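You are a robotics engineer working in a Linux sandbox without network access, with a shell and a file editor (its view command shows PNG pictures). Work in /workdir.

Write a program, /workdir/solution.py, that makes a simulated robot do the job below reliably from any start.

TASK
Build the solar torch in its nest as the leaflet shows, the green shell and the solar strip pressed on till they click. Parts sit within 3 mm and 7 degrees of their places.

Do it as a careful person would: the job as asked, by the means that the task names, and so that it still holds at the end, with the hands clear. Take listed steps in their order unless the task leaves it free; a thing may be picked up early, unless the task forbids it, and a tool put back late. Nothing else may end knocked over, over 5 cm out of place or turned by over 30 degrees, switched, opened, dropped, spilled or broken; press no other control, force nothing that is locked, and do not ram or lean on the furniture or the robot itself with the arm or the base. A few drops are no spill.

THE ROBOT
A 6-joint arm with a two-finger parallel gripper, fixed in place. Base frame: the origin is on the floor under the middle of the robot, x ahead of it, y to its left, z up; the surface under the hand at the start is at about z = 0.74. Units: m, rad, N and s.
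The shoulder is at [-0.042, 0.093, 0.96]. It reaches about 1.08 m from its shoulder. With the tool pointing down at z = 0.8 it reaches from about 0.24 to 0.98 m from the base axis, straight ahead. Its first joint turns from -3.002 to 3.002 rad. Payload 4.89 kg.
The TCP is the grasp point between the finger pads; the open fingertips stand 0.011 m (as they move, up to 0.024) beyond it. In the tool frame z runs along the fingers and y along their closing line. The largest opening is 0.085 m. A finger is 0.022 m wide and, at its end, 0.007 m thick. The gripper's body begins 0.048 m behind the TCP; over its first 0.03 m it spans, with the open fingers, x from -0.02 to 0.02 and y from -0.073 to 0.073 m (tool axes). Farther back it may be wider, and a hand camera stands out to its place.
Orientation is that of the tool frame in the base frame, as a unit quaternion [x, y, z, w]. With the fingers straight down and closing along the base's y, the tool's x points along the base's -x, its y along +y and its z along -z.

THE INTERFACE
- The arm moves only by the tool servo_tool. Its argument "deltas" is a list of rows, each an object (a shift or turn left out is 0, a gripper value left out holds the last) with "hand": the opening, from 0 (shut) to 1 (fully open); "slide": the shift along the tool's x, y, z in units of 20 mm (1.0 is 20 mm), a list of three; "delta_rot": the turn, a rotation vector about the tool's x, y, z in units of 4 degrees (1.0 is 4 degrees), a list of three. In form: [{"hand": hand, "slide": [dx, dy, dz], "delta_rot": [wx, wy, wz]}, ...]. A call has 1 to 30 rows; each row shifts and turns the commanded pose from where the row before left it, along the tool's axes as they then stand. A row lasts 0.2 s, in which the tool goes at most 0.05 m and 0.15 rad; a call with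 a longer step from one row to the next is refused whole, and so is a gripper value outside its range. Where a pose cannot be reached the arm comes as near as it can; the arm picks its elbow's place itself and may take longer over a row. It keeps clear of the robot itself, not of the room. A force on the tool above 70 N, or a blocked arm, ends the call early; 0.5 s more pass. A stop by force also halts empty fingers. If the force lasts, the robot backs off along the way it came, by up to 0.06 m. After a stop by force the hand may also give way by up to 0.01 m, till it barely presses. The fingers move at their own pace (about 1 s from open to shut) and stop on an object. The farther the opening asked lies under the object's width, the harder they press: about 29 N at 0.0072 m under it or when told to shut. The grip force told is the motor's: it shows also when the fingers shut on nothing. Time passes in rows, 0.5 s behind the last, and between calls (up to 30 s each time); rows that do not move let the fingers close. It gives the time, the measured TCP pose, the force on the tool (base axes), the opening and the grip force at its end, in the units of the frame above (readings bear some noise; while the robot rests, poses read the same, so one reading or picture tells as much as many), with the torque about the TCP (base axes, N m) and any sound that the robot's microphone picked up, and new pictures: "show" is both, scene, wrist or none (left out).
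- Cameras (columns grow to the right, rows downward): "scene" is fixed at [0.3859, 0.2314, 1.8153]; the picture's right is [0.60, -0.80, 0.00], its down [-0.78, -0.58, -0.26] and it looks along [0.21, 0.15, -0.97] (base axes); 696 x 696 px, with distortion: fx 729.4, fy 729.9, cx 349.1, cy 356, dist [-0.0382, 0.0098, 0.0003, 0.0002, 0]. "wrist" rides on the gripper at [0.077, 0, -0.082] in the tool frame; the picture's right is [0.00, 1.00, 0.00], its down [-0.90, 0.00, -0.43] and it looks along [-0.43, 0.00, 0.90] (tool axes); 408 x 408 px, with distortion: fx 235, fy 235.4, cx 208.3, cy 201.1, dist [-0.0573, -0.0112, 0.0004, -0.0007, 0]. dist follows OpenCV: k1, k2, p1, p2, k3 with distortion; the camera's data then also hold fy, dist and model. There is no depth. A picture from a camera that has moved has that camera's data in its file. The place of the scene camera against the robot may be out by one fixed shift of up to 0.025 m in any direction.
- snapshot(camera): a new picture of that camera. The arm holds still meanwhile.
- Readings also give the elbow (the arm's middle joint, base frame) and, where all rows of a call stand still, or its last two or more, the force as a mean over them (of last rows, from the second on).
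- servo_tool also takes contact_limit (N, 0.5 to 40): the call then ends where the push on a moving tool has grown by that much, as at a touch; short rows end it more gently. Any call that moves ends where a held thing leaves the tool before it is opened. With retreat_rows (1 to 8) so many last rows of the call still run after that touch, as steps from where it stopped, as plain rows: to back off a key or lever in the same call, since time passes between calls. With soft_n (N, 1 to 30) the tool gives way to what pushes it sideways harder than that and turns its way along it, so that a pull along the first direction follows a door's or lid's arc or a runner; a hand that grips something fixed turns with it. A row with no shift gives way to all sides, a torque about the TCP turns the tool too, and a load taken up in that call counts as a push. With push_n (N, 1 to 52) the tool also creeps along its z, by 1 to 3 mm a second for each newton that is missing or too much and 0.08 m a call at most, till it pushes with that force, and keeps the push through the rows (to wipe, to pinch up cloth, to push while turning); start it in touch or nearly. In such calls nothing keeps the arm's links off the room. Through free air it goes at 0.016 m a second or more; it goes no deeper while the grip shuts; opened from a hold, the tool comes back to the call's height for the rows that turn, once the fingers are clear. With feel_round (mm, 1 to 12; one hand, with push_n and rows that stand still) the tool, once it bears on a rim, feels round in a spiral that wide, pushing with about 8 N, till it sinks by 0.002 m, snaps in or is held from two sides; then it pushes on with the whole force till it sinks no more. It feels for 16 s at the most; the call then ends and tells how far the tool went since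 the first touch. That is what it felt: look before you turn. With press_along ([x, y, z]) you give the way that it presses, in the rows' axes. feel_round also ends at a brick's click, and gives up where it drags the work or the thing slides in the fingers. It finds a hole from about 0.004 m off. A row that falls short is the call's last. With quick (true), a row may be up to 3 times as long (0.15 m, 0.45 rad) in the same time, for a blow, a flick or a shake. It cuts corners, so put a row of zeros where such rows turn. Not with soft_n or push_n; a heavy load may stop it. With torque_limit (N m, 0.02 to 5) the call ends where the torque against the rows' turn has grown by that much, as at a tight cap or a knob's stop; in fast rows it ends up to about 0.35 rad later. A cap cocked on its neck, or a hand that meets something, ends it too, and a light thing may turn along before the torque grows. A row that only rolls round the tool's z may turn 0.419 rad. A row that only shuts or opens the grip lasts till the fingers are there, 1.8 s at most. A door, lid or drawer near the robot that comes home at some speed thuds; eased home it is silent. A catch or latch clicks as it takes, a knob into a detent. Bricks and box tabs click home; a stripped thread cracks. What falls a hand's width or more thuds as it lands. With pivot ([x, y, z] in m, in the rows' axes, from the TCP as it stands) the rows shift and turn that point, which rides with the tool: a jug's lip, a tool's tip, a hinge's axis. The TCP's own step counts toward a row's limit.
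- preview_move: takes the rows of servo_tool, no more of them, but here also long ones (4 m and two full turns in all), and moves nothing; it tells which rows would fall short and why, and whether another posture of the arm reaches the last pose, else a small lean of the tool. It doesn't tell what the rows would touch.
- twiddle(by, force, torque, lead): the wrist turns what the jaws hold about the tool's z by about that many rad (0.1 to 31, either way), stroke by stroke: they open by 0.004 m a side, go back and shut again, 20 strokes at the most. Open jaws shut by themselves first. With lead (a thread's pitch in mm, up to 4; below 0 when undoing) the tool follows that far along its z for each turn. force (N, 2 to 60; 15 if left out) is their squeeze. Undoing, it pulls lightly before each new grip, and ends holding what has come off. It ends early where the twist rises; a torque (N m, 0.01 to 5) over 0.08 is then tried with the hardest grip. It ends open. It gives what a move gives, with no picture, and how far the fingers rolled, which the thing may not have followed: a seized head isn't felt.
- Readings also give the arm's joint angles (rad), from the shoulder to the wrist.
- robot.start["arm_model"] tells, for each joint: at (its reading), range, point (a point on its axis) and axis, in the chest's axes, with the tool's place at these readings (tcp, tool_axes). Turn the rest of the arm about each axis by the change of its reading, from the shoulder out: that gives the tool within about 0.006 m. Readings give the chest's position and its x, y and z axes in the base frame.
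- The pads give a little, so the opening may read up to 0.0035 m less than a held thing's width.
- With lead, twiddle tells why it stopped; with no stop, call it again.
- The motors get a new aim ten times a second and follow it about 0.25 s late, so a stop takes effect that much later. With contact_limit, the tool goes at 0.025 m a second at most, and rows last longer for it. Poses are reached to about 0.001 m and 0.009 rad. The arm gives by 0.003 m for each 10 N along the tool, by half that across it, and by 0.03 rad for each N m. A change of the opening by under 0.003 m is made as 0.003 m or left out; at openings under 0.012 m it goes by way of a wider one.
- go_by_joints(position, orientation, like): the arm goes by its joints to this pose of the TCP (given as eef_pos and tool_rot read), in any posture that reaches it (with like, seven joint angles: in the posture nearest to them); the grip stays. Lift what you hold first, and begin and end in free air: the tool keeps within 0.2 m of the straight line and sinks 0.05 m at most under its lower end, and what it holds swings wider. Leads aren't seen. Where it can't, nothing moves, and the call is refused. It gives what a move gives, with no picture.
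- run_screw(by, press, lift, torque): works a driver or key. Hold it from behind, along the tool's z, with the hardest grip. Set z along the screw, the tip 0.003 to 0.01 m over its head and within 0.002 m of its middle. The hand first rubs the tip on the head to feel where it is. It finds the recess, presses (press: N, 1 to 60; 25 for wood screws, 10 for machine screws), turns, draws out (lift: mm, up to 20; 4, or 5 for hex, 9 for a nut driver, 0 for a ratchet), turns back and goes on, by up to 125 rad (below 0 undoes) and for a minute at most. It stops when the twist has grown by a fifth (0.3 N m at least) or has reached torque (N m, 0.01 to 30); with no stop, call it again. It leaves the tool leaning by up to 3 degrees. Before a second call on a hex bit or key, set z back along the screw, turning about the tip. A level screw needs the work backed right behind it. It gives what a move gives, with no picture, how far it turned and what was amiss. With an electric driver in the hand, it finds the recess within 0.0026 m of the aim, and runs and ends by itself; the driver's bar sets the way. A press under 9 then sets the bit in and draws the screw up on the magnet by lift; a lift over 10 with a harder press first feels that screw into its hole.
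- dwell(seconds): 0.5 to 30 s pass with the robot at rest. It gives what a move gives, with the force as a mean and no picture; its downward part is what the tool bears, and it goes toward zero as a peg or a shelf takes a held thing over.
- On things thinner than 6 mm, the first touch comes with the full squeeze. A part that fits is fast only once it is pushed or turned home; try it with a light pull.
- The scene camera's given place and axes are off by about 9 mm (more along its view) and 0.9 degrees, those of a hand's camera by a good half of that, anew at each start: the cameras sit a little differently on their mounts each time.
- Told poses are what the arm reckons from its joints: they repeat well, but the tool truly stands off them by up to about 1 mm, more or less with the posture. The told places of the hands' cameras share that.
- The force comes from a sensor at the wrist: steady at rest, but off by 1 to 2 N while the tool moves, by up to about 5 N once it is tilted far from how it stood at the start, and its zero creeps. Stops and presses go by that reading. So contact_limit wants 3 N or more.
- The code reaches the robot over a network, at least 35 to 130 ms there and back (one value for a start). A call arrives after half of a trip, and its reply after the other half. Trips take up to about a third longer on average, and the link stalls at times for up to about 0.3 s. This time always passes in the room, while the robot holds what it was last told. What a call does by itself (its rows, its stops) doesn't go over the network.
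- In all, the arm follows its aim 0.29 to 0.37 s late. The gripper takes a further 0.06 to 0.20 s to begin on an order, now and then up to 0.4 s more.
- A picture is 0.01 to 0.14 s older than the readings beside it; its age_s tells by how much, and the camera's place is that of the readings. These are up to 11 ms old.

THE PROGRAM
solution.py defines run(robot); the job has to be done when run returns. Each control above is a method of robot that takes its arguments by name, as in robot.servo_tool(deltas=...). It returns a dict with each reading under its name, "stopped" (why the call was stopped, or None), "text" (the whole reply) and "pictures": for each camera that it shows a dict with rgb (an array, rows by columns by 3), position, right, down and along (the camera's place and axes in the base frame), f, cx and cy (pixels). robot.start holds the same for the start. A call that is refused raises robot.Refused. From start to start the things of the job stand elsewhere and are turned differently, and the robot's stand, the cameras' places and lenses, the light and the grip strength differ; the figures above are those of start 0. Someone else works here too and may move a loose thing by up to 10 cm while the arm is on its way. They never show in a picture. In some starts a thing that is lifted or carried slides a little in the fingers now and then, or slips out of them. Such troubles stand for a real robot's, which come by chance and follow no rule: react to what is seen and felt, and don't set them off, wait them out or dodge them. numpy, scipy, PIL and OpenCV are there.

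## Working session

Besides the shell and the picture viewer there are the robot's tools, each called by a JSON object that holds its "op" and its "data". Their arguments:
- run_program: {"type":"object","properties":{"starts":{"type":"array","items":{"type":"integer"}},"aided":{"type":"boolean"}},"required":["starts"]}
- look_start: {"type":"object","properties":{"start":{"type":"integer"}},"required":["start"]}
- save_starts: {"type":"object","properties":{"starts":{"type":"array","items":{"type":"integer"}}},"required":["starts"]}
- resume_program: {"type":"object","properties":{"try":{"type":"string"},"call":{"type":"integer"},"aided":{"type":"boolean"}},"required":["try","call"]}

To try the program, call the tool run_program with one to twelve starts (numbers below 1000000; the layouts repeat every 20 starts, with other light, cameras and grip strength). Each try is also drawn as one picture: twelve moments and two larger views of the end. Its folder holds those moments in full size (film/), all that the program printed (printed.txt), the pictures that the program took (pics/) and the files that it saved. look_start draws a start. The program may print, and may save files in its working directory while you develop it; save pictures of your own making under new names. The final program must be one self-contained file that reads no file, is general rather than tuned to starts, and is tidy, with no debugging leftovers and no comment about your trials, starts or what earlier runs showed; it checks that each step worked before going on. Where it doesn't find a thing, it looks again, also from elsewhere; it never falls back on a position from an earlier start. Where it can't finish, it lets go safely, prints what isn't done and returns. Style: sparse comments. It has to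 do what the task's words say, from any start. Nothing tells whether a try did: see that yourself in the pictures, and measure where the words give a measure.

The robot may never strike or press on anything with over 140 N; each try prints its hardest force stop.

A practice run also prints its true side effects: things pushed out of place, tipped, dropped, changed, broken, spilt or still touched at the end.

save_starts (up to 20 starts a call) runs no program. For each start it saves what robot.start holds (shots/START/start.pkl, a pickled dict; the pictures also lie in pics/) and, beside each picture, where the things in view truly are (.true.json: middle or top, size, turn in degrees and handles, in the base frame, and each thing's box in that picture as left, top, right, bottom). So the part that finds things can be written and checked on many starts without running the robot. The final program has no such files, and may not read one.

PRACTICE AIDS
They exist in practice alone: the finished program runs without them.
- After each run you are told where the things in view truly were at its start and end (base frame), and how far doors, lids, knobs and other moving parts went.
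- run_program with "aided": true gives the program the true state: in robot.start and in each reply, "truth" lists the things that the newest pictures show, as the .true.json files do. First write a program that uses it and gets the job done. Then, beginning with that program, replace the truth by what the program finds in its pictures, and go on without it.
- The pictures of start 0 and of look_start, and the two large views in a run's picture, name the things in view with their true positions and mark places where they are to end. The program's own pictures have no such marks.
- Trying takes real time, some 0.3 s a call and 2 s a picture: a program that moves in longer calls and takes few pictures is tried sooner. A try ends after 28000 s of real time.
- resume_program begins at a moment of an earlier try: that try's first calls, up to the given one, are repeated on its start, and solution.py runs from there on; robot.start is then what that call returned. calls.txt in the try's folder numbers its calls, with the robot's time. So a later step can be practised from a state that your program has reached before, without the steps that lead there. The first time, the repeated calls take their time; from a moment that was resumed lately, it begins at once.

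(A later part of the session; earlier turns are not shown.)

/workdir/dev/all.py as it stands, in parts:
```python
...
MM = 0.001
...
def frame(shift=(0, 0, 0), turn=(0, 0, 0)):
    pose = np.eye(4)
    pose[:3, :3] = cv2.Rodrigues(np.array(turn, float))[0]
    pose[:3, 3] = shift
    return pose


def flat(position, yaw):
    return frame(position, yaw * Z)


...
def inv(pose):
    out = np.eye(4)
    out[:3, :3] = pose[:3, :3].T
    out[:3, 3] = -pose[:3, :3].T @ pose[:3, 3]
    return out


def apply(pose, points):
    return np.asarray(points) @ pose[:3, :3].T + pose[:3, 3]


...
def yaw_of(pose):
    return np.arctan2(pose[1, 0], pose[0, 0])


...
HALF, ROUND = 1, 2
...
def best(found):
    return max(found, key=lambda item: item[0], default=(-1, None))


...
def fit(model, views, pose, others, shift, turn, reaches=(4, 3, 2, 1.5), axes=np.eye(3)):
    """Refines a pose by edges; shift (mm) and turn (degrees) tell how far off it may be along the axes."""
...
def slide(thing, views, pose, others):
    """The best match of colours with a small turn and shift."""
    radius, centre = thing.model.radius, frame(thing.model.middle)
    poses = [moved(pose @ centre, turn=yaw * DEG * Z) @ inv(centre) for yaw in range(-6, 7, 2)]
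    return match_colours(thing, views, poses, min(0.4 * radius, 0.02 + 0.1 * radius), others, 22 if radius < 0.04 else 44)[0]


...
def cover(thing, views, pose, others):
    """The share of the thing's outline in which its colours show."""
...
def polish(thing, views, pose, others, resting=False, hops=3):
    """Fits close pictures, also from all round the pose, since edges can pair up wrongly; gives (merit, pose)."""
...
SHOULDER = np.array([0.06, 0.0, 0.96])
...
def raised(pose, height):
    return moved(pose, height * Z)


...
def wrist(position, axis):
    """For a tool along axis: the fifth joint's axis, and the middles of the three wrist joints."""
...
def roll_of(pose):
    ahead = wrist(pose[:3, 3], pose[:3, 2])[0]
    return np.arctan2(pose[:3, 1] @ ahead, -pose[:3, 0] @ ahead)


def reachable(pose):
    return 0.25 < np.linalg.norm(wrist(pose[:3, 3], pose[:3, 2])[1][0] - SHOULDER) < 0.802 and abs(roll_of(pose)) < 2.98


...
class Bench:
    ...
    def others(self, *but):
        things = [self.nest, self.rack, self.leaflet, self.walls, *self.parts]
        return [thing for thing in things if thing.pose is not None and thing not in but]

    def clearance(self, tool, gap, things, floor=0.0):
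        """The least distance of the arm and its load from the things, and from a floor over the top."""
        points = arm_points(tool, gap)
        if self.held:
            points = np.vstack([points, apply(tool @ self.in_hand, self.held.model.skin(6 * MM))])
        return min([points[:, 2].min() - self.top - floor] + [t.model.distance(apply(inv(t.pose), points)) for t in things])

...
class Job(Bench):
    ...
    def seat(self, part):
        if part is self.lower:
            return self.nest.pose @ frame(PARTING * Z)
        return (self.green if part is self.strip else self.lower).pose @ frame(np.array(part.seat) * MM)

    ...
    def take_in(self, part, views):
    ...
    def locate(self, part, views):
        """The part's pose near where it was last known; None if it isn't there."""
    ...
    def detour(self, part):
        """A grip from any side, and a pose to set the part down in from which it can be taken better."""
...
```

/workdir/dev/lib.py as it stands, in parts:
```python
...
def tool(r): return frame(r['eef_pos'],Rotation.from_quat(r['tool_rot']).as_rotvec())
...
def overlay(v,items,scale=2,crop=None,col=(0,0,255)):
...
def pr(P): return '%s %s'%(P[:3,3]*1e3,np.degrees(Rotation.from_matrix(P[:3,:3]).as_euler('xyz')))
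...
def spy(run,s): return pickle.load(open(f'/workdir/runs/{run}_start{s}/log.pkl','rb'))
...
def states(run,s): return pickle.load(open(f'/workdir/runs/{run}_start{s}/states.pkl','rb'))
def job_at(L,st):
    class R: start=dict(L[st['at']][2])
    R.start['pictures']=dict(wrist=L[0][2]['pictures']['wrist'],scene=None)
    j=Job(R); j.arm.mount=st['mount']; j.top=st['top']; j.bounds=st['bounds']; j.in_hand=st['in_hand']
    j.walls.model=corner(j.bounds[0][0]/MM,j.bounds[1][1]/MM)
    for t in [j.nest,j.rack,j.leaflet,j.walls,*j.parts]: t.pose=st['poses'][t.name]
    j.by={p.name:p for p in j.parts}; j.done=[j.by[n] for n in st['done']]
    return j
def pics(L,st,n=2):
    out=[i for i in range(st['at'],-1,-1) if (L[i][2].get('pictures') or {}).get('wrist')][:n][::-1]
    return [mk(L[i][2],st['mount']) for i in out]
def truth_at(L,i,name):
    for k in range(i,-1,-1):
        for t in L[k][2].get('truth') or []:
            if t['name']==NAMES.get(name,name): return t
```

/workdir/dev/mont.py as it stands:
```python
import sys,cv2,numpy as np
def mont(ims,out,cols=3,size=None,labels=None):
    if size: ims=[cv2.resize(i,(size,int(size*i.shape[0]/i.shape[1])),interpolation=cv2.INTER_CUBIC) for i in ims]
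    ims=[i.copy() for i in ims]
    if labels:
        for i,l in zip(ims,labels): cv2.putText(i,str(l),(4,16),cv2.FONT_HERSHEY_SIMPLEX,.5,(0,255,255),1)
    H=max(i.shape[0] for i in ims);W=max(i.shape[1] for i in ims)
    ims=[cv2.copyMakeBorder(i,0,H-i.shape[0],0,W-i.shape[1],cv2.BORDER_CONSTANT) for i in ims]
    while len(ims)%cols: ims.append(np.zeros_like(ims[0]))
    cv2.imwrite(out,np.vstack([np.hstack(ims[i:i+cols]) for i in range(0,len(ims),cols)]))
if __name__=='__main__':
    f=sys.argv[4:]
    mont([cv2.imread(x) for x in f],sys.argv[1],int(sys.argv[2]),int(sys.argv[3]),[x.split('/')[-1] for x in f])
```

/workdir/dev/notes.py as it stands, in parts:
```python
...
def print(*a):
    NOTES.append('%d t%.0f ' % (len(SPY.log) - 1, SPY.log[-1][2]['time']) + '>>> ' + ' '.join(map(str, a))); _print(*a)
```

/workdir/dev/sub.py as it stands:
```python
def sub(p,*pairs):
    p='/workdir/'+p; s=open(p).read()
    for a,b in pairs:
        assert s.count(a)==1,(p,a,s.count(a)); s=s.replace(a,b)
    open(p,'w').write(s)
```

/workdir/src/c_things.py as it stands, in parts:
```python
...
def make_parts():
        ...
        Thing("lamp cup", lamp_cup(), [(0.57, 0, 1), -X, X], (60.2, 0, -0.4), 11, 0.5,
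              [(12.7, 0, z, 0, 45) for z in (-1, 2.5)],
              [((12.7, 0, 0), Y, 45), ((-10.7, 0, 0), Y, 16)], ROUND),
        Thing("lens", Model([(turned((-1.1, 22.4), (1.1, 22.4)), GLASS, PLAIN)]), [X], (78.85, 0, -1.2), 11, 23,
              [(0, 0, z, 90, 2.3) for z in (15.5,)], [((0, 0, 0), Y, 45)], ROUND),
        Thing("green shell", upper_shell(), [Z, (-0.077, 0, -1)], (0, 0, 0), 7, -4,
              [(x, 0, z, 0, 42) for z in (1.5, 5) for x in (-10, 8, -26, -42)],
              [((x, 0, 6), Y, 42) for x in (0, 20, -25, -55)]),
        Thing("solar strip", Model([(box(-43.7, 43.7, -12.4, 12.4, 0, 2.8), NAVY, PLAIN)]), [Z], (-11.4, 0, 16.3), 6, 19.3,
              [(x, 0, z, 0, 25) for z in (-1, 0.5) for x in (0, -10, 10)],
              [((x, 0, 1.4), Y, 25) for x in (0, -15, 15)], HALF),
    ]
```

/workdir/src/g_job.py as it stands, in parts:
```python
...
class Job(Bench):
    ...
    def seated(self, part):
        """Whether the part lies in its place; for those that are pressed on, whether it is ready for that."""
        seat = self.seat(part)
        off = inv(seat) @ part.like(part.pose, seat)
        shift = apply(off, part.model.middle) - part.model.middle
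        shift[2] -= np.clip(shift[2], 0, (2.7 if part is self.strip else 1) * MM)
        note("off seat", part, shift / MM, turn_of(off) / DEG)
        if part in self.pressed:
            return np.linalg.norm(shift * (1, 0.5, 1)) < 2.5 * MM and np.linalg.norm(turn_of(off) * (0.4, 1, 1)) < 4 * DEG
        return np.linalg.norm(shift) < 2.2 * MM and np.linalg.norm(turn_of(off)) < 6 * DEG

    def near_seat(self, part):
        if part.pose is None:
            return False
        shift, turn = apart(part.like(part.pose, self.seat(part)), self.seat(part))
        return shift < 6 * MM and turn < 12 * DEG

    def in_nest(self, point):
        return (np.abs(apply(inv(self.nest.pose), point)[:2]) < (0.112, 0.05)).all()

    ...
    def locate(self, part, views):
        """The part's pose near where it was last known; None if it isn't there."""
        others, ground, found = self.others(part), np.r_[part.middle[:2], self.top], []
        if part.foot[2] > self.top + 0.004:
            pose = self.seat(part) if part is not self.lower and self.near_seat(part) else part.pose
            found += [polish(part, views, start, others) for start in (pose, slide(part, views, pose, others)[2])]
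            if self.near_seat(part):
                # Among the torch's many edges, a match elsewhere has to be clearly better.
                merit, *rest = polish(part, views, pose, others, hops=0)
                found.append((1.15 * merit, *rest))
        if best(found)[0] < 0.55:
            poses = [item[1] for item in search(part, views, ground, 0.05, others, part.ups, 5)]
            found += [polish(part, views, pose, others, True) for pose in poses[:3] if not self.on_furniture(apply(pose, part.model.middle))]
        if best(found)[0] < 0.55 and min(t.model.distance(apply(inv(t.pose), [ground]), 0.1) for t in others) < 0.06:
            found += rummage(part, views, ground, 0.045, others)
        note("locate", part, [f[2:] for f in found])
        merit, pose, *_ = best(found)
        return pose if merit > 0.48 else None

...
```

View /tmp/o.png

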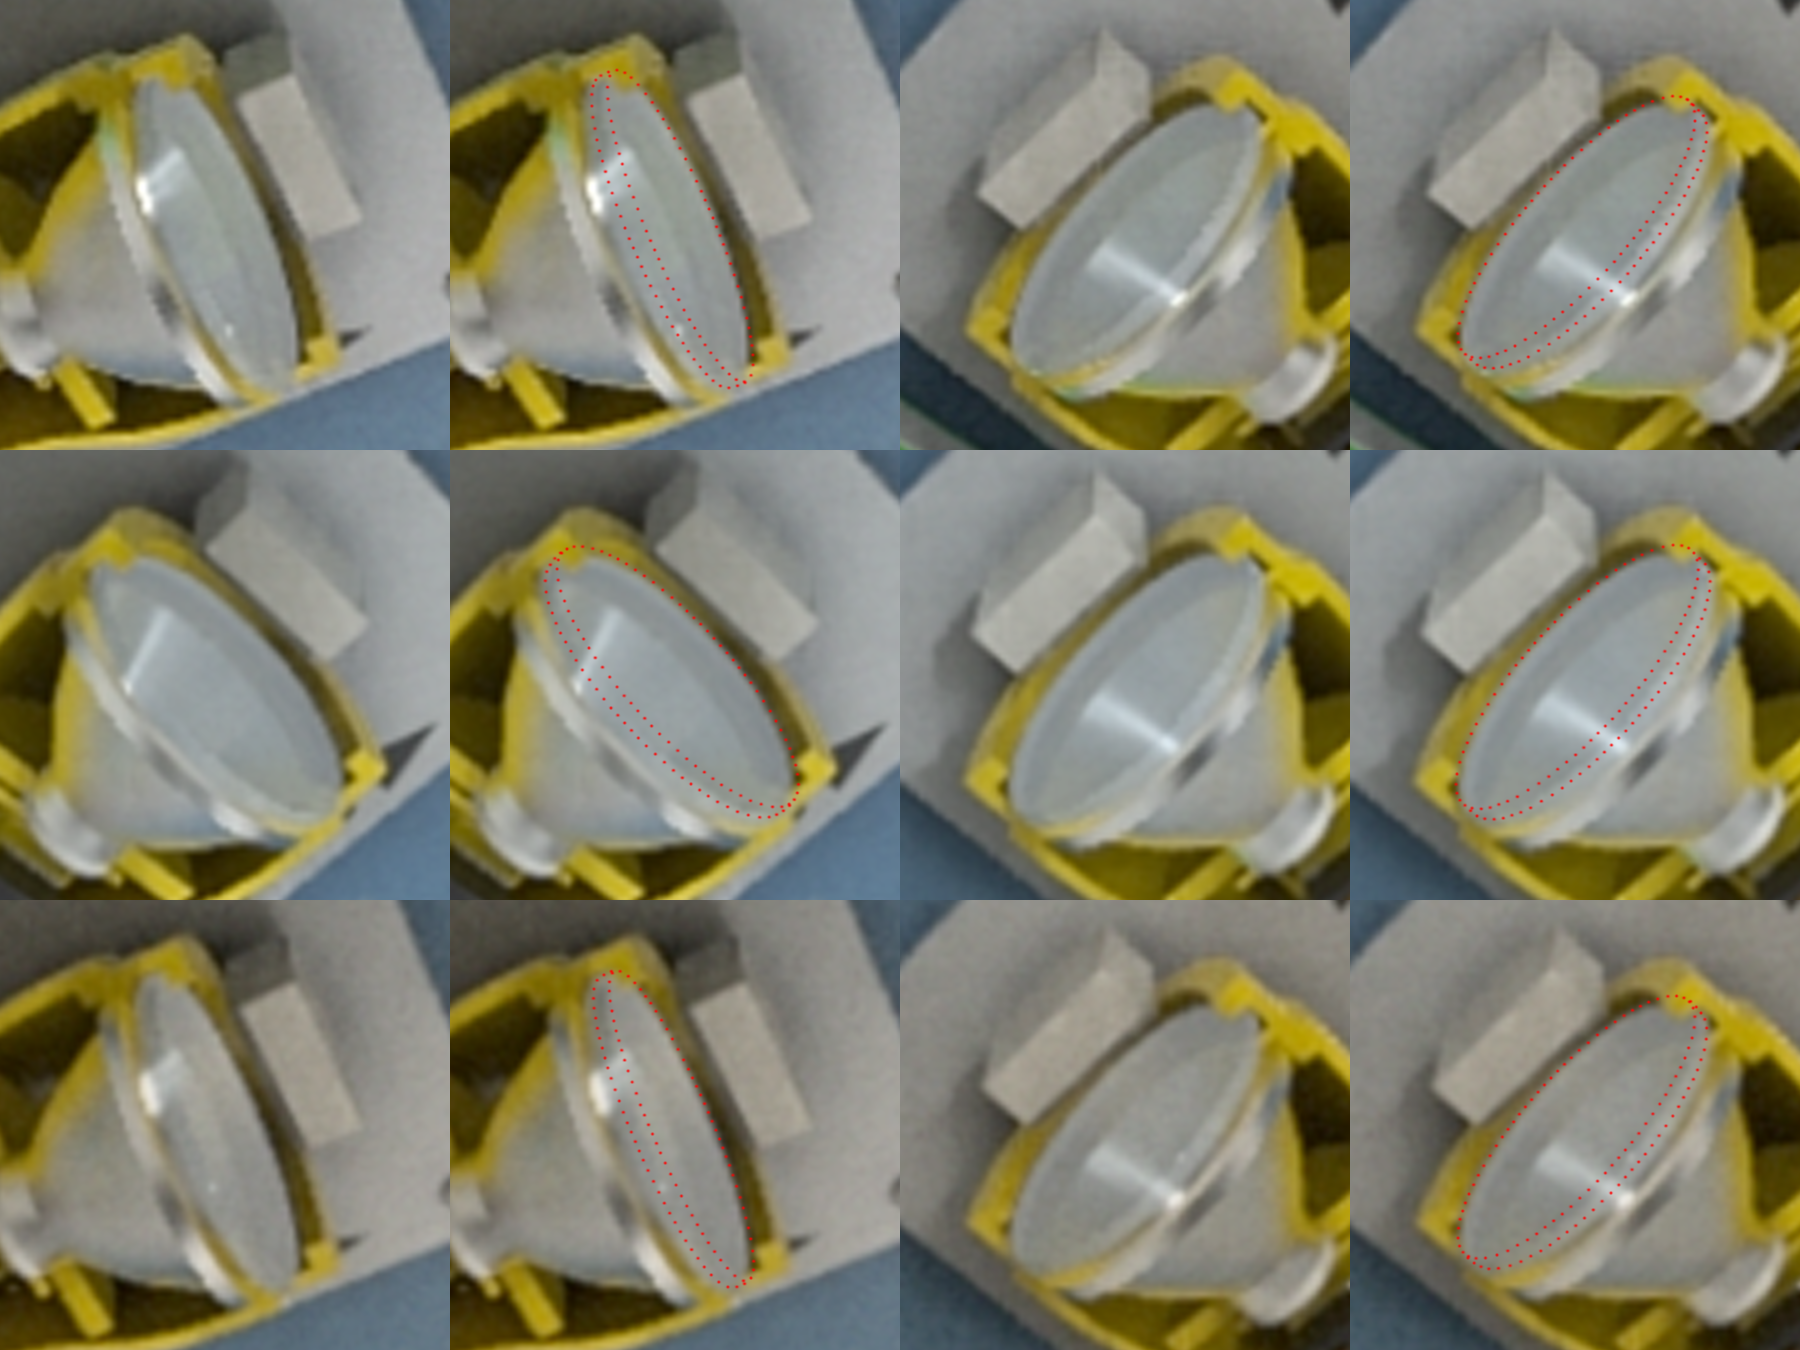

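```bash
cd /workdir; cat > /tmp/a.py <<'EOF'
import sys; sys.path.insert(0,'/workdir/dev')
import lib; from lib import *
ims=[]
for spec,at in (('015/7',171),('015/10',186),('015/6',219)):
    run,s=spec.split('/'); L=spy(run,s)
    st=[x for x in states(run,s) if x['at']==at and x['tag']=='inspect'][0]
    j=job_at(L,st); j.lean=3; p=j.by[st['part']]; vs=pics(L,st); j.take_in(p,vs); seat=j.seat(p); oth=j.others(p)
    t=truth_at(L,at,p.name); print(spec,'true rel seat',apply(inv(seat),t['centre'])/MM,t['tilt'],t['yaw'])
    for dx in (-12,-9,-6,-3,0,3):
        P,q=fit(p.model,vs,seat@frame((dx*MM,0,2*MM)),oth,(1.5,1.5,1.5),(3,3,3),(3,2.5,2,1.5)); print(dx,pr(inv(seat)@P),'%.2f %.2f'%(q,cover(p,vs,P,oth)))
    for v in vs:
        ims.append(overlay(v,[],3,(seat[:3,3],75))); ims.append(overlay(v,[(p.model,seat@frame(2*MM*Z))],3,(seat[:3,3],75)))
cv2.imwrite('/tmp/o.png',np.vstack([np.hstack(ims[i:i+4]) for i in range(0,12,4)]))
EOF
python3 /tmp/a.py
```

```text
015/7 true rel seat [-6.72  2.26  3.28] 3 0.0
-12 [-11.97   0.52   3.19] [2.11 2.24 0.79] 0.66 0.59
-9 [-6.87  0.64  2.77] [2.05 2.37 0.84] 0.77 0.61
-6 [-6.63  0.63  2.81] [2.01 2.22 0.8 ] 0.77 0.60
-3 [-1.77  0.63  2.86] [1.65 2.24 0.8 ] 0.72 0.60
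0 [1.12 0.69 2.67] [1.67 2.63 0.89] 0.75 0.57
3 [2.82 0.72 2.57] [1.88 2.61 0.87] 0.73 0.56
015/10 true rel seat [-12.18   0.42   3.47] 3 -46.0
-12 [-11.42  -0.08   2.21] [ 1.99  1.77 -0.05] 0.71 0.60
-9 [-11.04  -0.4    3.05] [ 1.27  1.66 -0.08] 0.64 0.59
-6 [-5.67 -0.82  3.81] [1.45 3.12 0.61] 0.62 0.59
-3 [-1.77 -0.85  3.78] [1.37 2.82 0.53] 0.67 0.57
0 [ 0.17 -0.82  3.68] [1.19 3.04 0.59] 0.70 0.56
3 [ 2.74 -0.55  2.62] [4.52 3.77 0.65] 0.66 0.56
015/6 true rel seat [ 0.48 -0.66  3.75] 3 -45.0
-12 [-12.21  -0.71   3.07] [0.83 1.27 0.52] 0.53 0.56
-9 [-8.49 -0.71  3.05] [0.98 1.17 0.47] 0.56 0.59
-6 [-5.85 -0.7   3.03] [0.84 1.25 0.48] 0.58 0.61
-3 [-2.76 -0.6   2.72] [1.7  1.4  0.51] 0.58 0.63
0 [ 0.63 -0.45  2.43] [1.14 1.74 0.65] 0.73 0.62
3 [ 2.46 -0.66  2.94] [0.77 1.48 0.53] 0.61 0.63
```

View /tmp/o.png

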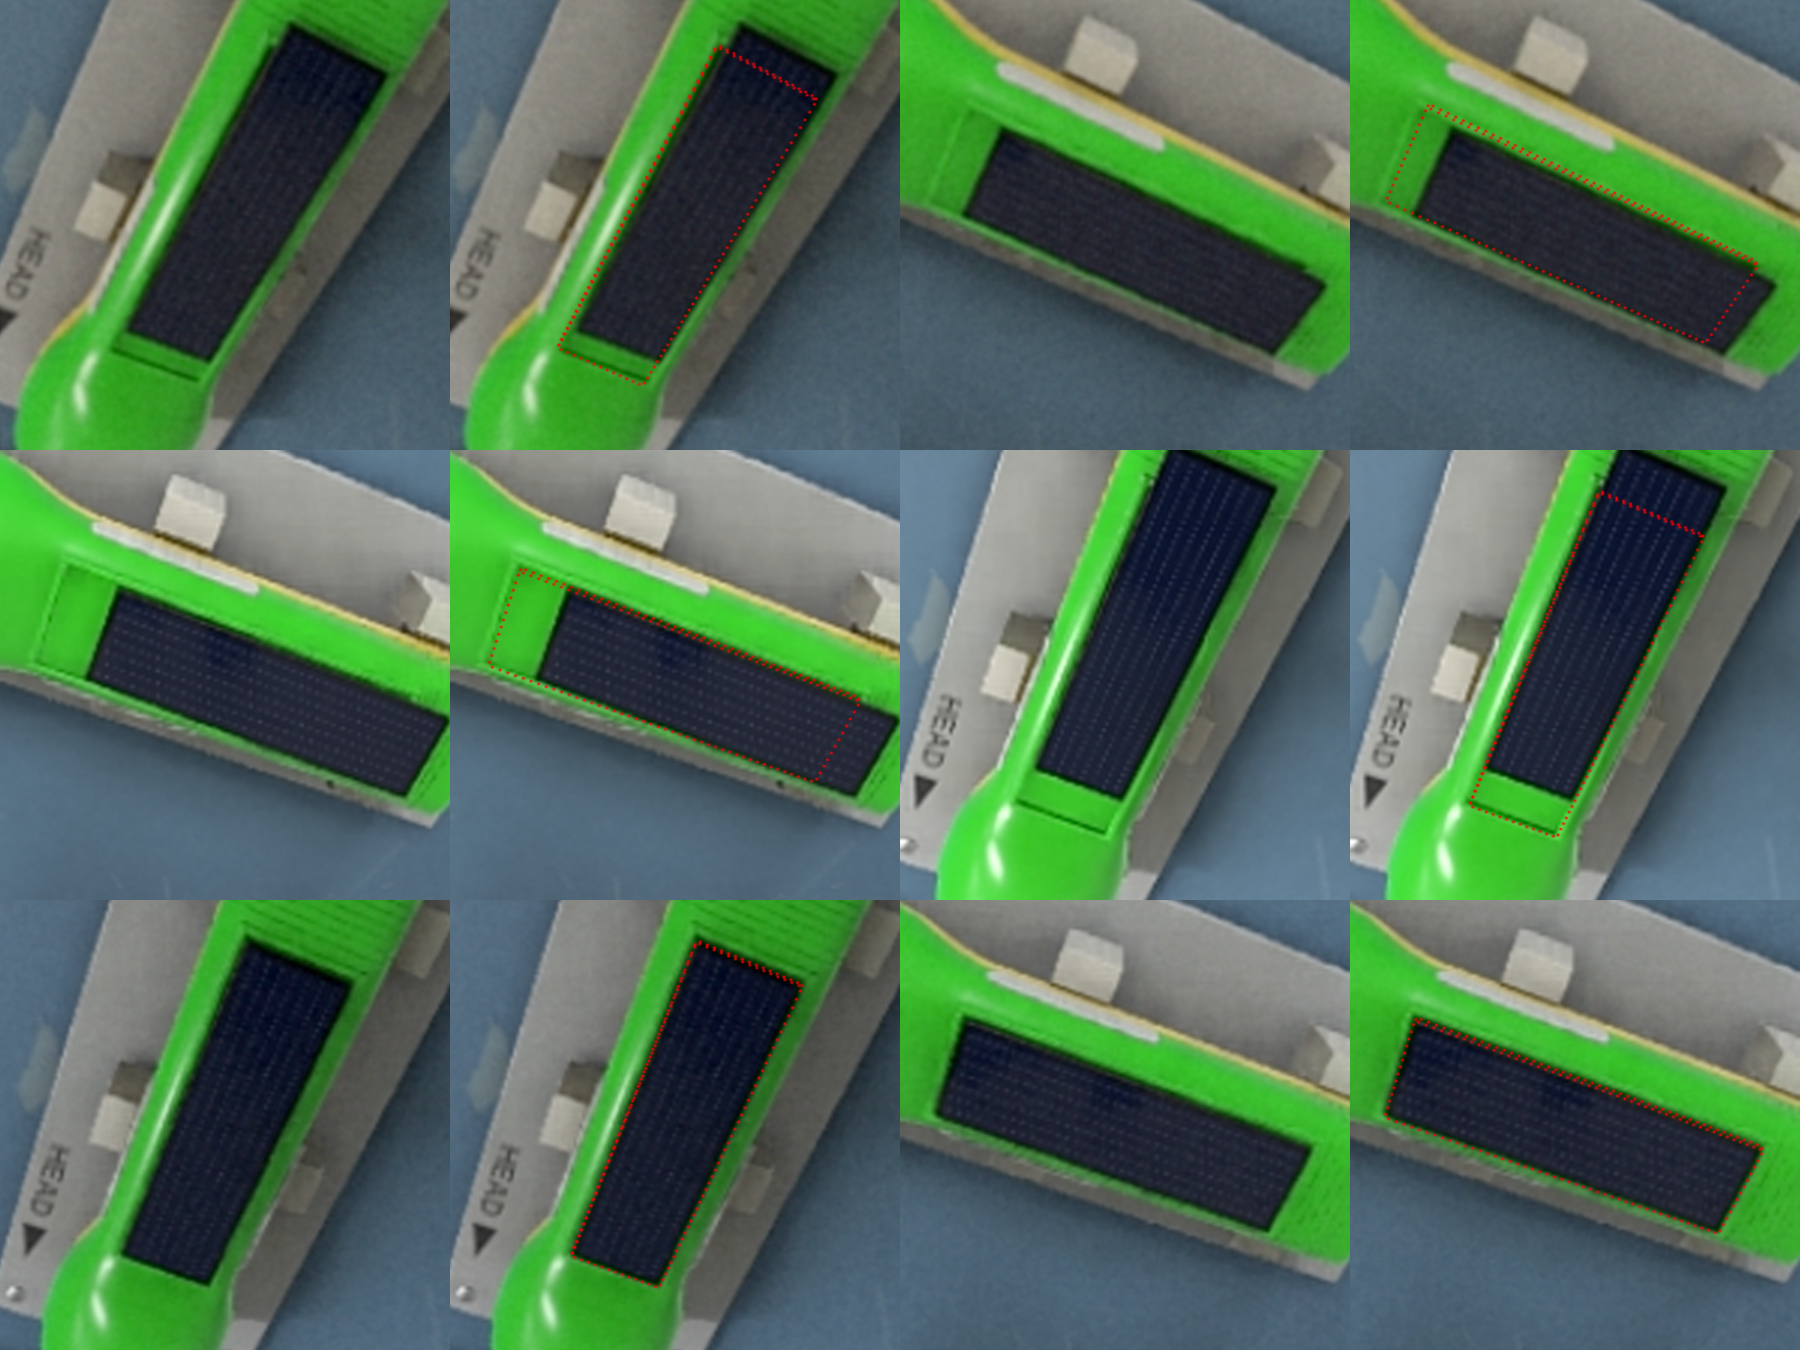

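```bash
cd /workdir; cat > /tmp/e.py <<'EOF'
import sys; sys.path.insert(0,'/workdir/dev')
from sub import sub
sub('src/g_job.py',
('''            found += [polish(part, views, start, others) for start in (pose, slide(part, views, pose, others)[2])]
            if self.near_seat(part):
                # Among the torch's many edges, a match elsewhere has to be clearly better.
                merit, *rest = polish(part, views, pose, others, hops=0)
                found.append((1.15 * merit, *rest))
''','''            if self.near_seat(part) and part is not self.strip:
                found += [polish(part, views, pose @ frame(x * MM * X), others, hops=0) for x in (-1, 0, 1)]
            if best(found)[0] < 0.58:
                starts = [slide(part, views, pose, others)[2]] + [pose] * (part is not self.strip)
                found += [polish(part, views, start, others) for start in starts]
'''),
('''        shift[2] -= np.clip(shift[2], 0, (2.7 if part is self.strip else 1) * MM)
''','''        shift[2] -= np.clip(shift[2], -2.3 * MM * (part is self.strip), 1 * MM)
'''))
sub('src/c_things.py',('(-11.4, 0, 16.3), 6, 19.3','(-11.4, 0, 18.6), 3.7, 19.3'))
EOF
python3 /tmp/e.py; cat > /tmp/a.py <<'EOF'
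import sys; sys.path.insert(0,'/workdir/dev')
import lib; from lib import *
for spec in '015/5 015/6 015/7 015/9 015/10 015/12 011/4'.split():
    run,s=spec.split('/'); L=spy(run,s)
    for st in states(run,s):
        if st['tag']!='inspect': continue
        j=job_at(L,st); p=j.by[st['part']]
        if p.name in ('lamp cup','lens','lower shell') and j.near_seat(j.by['lamp cup']):
            vs=pics(L,st); 
            if not j.in_nest(p.middle): continue
            j.take_in(p,vs); l=j.lens; seat=j.seat(l)
            f=[polish(l,vs,seat@frame(x*MM*X),j.others(l),hops=0) for x in (-1,0,1)]; b=best(f)
            print(spec,st['at'],p.name,'present' if j.near_seat(l) else 'absent','%.2f %.2f %.2f'%(b[0],b[2],b[3]),pr(inv(seat)@b[1]))
EOF
python3 /tmp/a.py & python3 dev/t_loc.py bad 015/6 015/7 015/10 | grep -v "lower s ok"; wait
```

```text
015/5 102 lamp cup absent 0.04 0.49 0.04 [-1.51 -0.27  0.69] [0.07 1.06 0.74]
015/5 117 lens present 0.78 0.71 0.37 [-0.86  0.08  0.34] [-0.19  0.01  0.06]
015/5 119 lower shell present 0.74 0.71 0.16 [-1.44  0.    1.05] [-0.11 -0.37  0.94]
015/6 161 lamp cup absent 0.01 0.28 0.03 [ 0.05  0.06 -0.26] [ 0.1  -0.21 -1.76]
015/6 178 lens present 0.82 0.72 0.50 [-0.75  0.2   0.24] [-0.35 -1.82  0.03]
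015/6 180 lower shell present 0.48 0.64 0.12 [-1.37 -0.83  0.45] [ 0.16 -0.52 -0.23]
015/7 112 lamp cup absent 0.05 0.43 0.04 [-0.11  0.02  0.11] [-0.03 -2.14 -1.24]
015/7 129 lens present 0.75 0.65 0.53 [-0.79  0.17  0.17] [ 0.16 -0.57 -0.01]
015/7 131 lower shell present 0.52 0.57 0.13 [-1.21 -0.53  0.71] [-0.04 -0.4   0.12]
015/9 103 lamp cup absent 0.01 0.42 0.03 [-1.52  0.27  1.04] [ 0.13 -0.82  1.37]
015/9 118 lens present 0.69 0.61 0.41 [-0.71  0.18  0.26] [-0.01 -2.09 -0.09]
015/9 120 lower shell present 0.65 0.63 0.15 [ 0.58 -0.5  -0.55] [ 0.07 -0.22  0.1 ]
015/10 107 lamp cup absent 0.01 0.30 0.03 [ 0.74  0.25 -0.76] [ 0.01  0.37 -0.28]
015/10 124 lens present 0.83 0.72 0.53 [-0.8   0.02 -0.05] [-0.16 -2.06  0.01]
015/10 126 lower shell present 0.52 0.65 0.12 [-1.5  -0.68  0.37] [ 0.19 -0.19  0.31]
015/12 102 lamp cup absent 0.04 0.42 0.04 [-1.52 -0.12 -0.35] [0.05 3.22 1.59]
015/12 117 lens present 0.83 0.73 0.49 [-0.75  0.02  0.46] [-0.21  0.42  0.51]
015/12 119 lower shell present 0.58 0.59 0.14 [-1.37 -0.58  0.6 ] [-0.1   1.07  0.39]
011/4 126 lamp cup absent 0.04 0.34 0.04 [0.13 0.33 0.3 ] [ 0.13 -0.53  0.69]
011/4 141 lens present 0.62 0.57 0.25 [-0.93  0.28  0.22] [-0.15 -1.5   0.21]
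015/7 148 green s ok  [ 0.21 -0.52 -0.16] 1 2 0.54/0.64 0.53/0.64 0.54/0.65 0s
015/7 192 solar s BAD far [-0.05 -0.49 -0.13] -0 8 0.64/0.59 0.35/0.65 0.25/0.62 12s
015/10 76 switch ok far none 0.23/0.40 0.18/0.40 0.12/0.12 0.31/0.20 0.26/0.20 0.24/0.21 0.24/0.20 6s
015/10 195 solar s ok far none 0.58/0.00 0.59/0.00 12s
```

```bash
cd /workdir; cat dev/slips.py; cat dev/t_hand.py; cat > /tmp/a.py <<'EOF'
import sys; sys.path.insert(0,'/workdir/dev')
import lib; from lib import *
for spec in '011/0 011/1 011/3 011/4 015/2 015/5 015/6 015/7 015/8 015/9 015/10 015/12'.split():
    run,s=spec.split('/'); L=spy(run,s); row=[]
    for st in states(run,s):
        if st['tag']!='hand': continue
        j=job_at(L,st); p=j.by[st['part']]; v=pics(L,st,1)[0]; P=v.tool@st['in_hand']; t=truth_at(L,st['at'],p.name)
        e=(np.array(t['centre'])-apply(P,p.model.middle))@flat(Z,yaw_of(P))[:3,:3]/MM
        f=[]
        for drop in (0,3,6,9):
            pose,q=fit(p.model,[v],raised(P,-drop*MM),[],(0.08,0.03,2),(0.03,1,0.03),axes=v.tool[:3,:3]); f.append((q,(apply(pose,p.model.middle)-apply(P,p.model.middle))[2]/MM))
        b=max(f,key=lambda a:a[0]-.012*abs(a[1]))
        if np.abs(e).max()>1.8 or abs(b[1])>1.5 or t['tilt']>5 and p.symmetry!=ROUND: print(spec,st['at'],p.name[:7],e.round(1),t['tilt'],' '.join('%.2f/%.1f'%a for a in f))
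        row.append('%.2f'%f[0][0])
    print(spec,' '.join(row))
EOF
python3 /tmp/a.py
```

```text
import sys,re; from lib import *
for d in sorted(sum((glob.glob(f'/workdir/runs/{r}_start*') for r in sys.argv[1:]),[])):
    L=pickle.load(open(d+'/log.pkl','rb')); s=int(d.split('start')[-1]); N=true_nest(s); notes=open(d+'/notes.txt').read().splitlines()
    for i,(n,k,r) in enumerate(L):
        if r.get('stopped') and 'left the tool' in r['stopped']:
            g=[x for x in notes if ' gripped ' in x and int(x.split()[0])<i][-1]; gi=int(g.split()[0]); name=re.search(r'gripped ([a-z ]+) ',g).group(1)
            t=[t for j in range(i,min(i+12,len(L))) for t in L[j][2].get('truth') or [] if t['name']==NAMES[name]]
            print(d[-12:],name,'call',i,'+%d'%(i-gi),r['stopped'][:18],'of',len(k['deltas']),'dt %.1f'%(r['time']-L[gi][2]['time']),'from',np.round(apply(inv(N),L[gi][2]['eef_pos'])/MM),'at',np.round(apply(inv(N),r['eef_pos'])/MM),'->',(np.round(apply(inv(N),t[-1]['centre'])/MM),t[-1]['tilt']) if t else None)
exec(open('/workdir/dev/lib.py').read())
parts={NAMES[p.name]:p for p in make_parts()}
ims=[]
for run,spec in (('007',None),('008',{'lower shell':(-11,-12,42,0),'charging pin block':(0,13.5,26,0),'torch battery':(0,13.5,26,0),'circuit board':(0,6,10,0),'switch block':(0,13,12,0),'lamp cup':(12.7,-3,45,0),'upper shell':(-24,2,42,0),'solar strip':(0,0,25,0)})):
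    L=load(run)
    if spec is None: continue
    for i,(tag,r) in enumerate(L):
        n=tag.rsplit(' ',1)[0]
        if not (tag.endswith(' grip') or tag.endswith(' over')) or n not in spec or not r.get('pictures'): continue
        p=parts[n]; gx,tz,w,turn=spec[n]; v=mk(r)
        res=[]
        for f in (0,180):
            G=flat((gx*MM,.00085*(n=='circuit board'),tz*MM+tip(w*MM)),(turn+f)*DEG)@DOWN
            for dz in (0,3,6):
                P=v.tool@frame(dz*MM*Z)@inv(G)
                Q,q=fit(p.model,[v],P,[],(.7,.3,2.5),(.5,3,.5),axes=v.tool[:3,:3])
                res.append((q,f,dz,inv(v.tool)@Q@G,Q))
        res.sort(key=lambda x:-x[0]); b=res[0]
        print(i,tag,'q %.2f'%b[0],b[1],pr(b[3]),[('%.2f z%.1f'%(x[0],x[3][2,3]*1e3)) for x in res if x[1]==b[1]], 'flip %.2f'%max(x[0] for x in res if x[1]!=b[1]))
        if tag.endswith('over') and L[i+1][0]==tag: ims.append(overlay(v,[(p.model,b[4])],2,(apply(v.tool,(0,0,.015)),75)))
mont(ims,'pics/a.png',4)
011/0 20 lower s [ 0.3 -0.2 -0.4] 1 0.37/0.1 0.45/-1.7 0.22/-7.0 0.39/-9.8
011/0 65 battery [ 1.2  0.3 -1.6] 2 0.75/-2.6 0.75/-2.7 0.43/-3.4 0.16/-7.9
011/0 0.37 0.67 0.60 0.75 0.39 0.54
011/1 74 battery [ 0.5 -0.6 -0.5] 5 0.61/-1.7 0.62/-1.8 0.40/-2.4 0.13/-5.9
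011/1 0.47 0.77 0.63 0.61 0.40 0.46 0.50 0.69
011/3 19 lower s [ 0.  -0.1 -0. ] 2 0.52/-1.6 0.53/-2.2 0.20/-5.5 0.23/-9.1
011/3 0.52 0.49 0.78 0.41 0.52
011/4 0.50 0.75 0.54 0.83 0.45 0.58 0.50 0.73 0.54 0.79
015/2 35 pin blo [ 3.5 -0.6 -0.9] 1 0.16/0.4 0.14/-2.8 0.15/-5.8 0.14/-8.8
015/2 48 pin blo [ 2.  -0.7 -0. ] 3 0.58/0.7 0.23/-3.8 0.16/-6.6 0.21/-8.9
015/2 110 lamp cu [-1.7 -1.2 -1.5] 91 0.40/-0.5 0.45/-2.8 0.54/-5.1 0.27/-8.5
015/2 123 lamp cu [-3.  -2.2 -0.5] 121 0.16/-0.1 0.13/-3.2 0.07/-5.6 0.08/-9.3
015/2 138 lens [ 2.2 -0.8  0.9] 87 0.48/0.8 0.44/-3.0 0.40/-5.4 0.34/-8.9
015/2 0.39 0.16 0.58 0.82 0.48 0.57 0.40 0.16 0.48
015/5 0.52 0.72 0.70 0.36 0.68 0.55 0.75 0.51 0.81
015/6 111 circuit [ 1.1 -0.8  0.2] 0 0.62/-0.7 0.65/-1.8 0.58/-3.1 0.28/-10.1
015/6 189 green s [ 0.3  0.  -0.9] 3 0.55/-0.1 0.68/-1.9 0.60/-3.0 0.53/-3.9
015/6 0.31 0.46 0.63 0.62 0.62 0.43 0.66 0.50 0.67 0.55 0.79
015/7 164 solar s [-6.9  0.4  0.6] 7 0.59/-1.6 0.54/-2.8 0.43/-5.3 0.45/-6.2
015/7 0.55 0.79 0.65 0.37 0.62 0.54 0.68 0.63 0.59
015/8 65 battery [ 0.   0.  -1.9] 0 0.59/-1.2 0.67/-2.8 0.60/-4.9 0.53/-8.4
015/8 124 lamp cu [-3.1  0.3 -0.5] 89 0.29/-1.0 0.38/-3.7 0.43/-6.3 0.33/-8.5
015/8 0.46 0.59 0.59 0.62 0.34 0.66 0.29
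015/9 0.50 0.83 0.78 0.50 0.64 0.51 0.68 0.58 0.84
015/10 146 green s [-0.9  0.2 -2.6] 3 0.27/-0.7 0.55/-3.8 0.61/-5.5 0.64/-6.0
015/10 169 solar s [-12.6   0.6   0.6] 1 0.56/-0.4 0.51/-1.4 0.44/-2.9 0.41/-4.8
015/10 0.56 0.69 0.86 0.59 0.65 0.54 0.73 0.27 0.56
015/12 150 solar s [-7.1  0.3  1.2] 4 0.49/-1.0 0.45/-1.9 0.44/-4.7 0.47/-5.2
015/12 0.49 0.56 0.59 0.50 0.59 0.49 0.76 0.53 0.49
```

```bash
cd /workdir; grep -n -E ">>>|detour" runs/015_start8/notes.txt | cut -c1-150 | head -20; cat > /tmp/a.py <<'EOF'
import sys; sys.path.insert(0,'/workdir/dev')
import lib; from lib import *
L=spy('015',8); S=[s for s in states('015',8) if s['part']=='battery' and s['tag']=='inspect']
st=S[0]; j=job_at(L,st); p=j.by['battery']; vs=pics(L,st); p.pose=j.locate(p,vs)
print(pr(p.pose), np.linalg.norm((p.middle-SHOULDER)[:2]))
g,pose=j.detour(p); print(pr(g.tool),g.tool[:3,2],roll_of(g.tool),roll_of(j.arm.aim))
for h in (0,.035,.05,.08,.12,.16,.2):
    t=raised(g.tool,h); print(h,reachable(t),np.linalg.norm(wrist(t[:3,3],t[:3,2])[1][0]-SHOULDER), j.clearance(t,g.opening,j.others(),j.LOOSE))
print(pr(j.arm.aim), reachable(j.arm.aim))
EOF
python3 /tmp/a.py
```

```text
41:44 t158 detour battery [0.103 0.7 -0.70] 0.052 [0.00 0.00 1.00]
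42:44 t158 >>> battery: there is no free way
46:47 t167 detour battery [0.103 0.7 -0.70] 0.052 [0.00 0.00 1.00]
47:47 t167 >>> battery: there is no free way
51:50 t177 detour battery [0.104 0.699 -0.70] 0.052 [0.00 0.00 1.00]
52:50 t177 >>> battery: there is no free way
56:53 t186 detour battery [0.106 0.699 -0.70] 0.052 [0.00 0.00 1.00]
57:53 t186 >>> battery: there is no free way
61:56 t196 detour battery [0.104 0.699 -0.70] 0.052 [0.00 0.00 1.00]
62:56 t196 >>> battery: there is no free way
66:59 t206 detour battery [0.196 0.46 -0.87] 0.059 [0.00 0.00 1.00]
128:136 t405 >>> lamp cup: it left the fingers
133:141 t418 >>> lamp cup: there is no way to take it
138:144 t429 >>> lamp cup: there is no way to take it
143:147 t440 >>> lamp cup: there is no way to take it
148:150 t450 >>> lamp cup: there is no way to take it
153:153 t461 >>> lamp cup: there is no way to take it
158:156 t472 >>> lamp cup: there is no way to take it
163:159 t482 >>> lamp cup: there is no way to take it
168:162 t492 >>> lamp cup: there is no way to take it
[995.92 230.82 739.48] [ 0.2  -0.08  6.63] 0.9639430177974249
[994.29 219.85 761.53] [179.88 -45.    81.72] [ 0.1   0.7  -0.71] 1.6480577002092898 -0.05502574897308055
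0 True 0.8018717120320816 -0.029061344802548156
0.035 True 0.801197791198165 0.005938655197451875
0.05 True 0.8013768757168948 0.02093865519745189
0.08 False 0.8025764073031784 0.024565979867318538
0.12 False 0.8059120380419224 0.03
0.16 False 0.811208688662845 0.03
0.2 False 0.8184282864511101 0.03
[945.7 221.  860.8] [-179.77   15.09 -171.29] True
```

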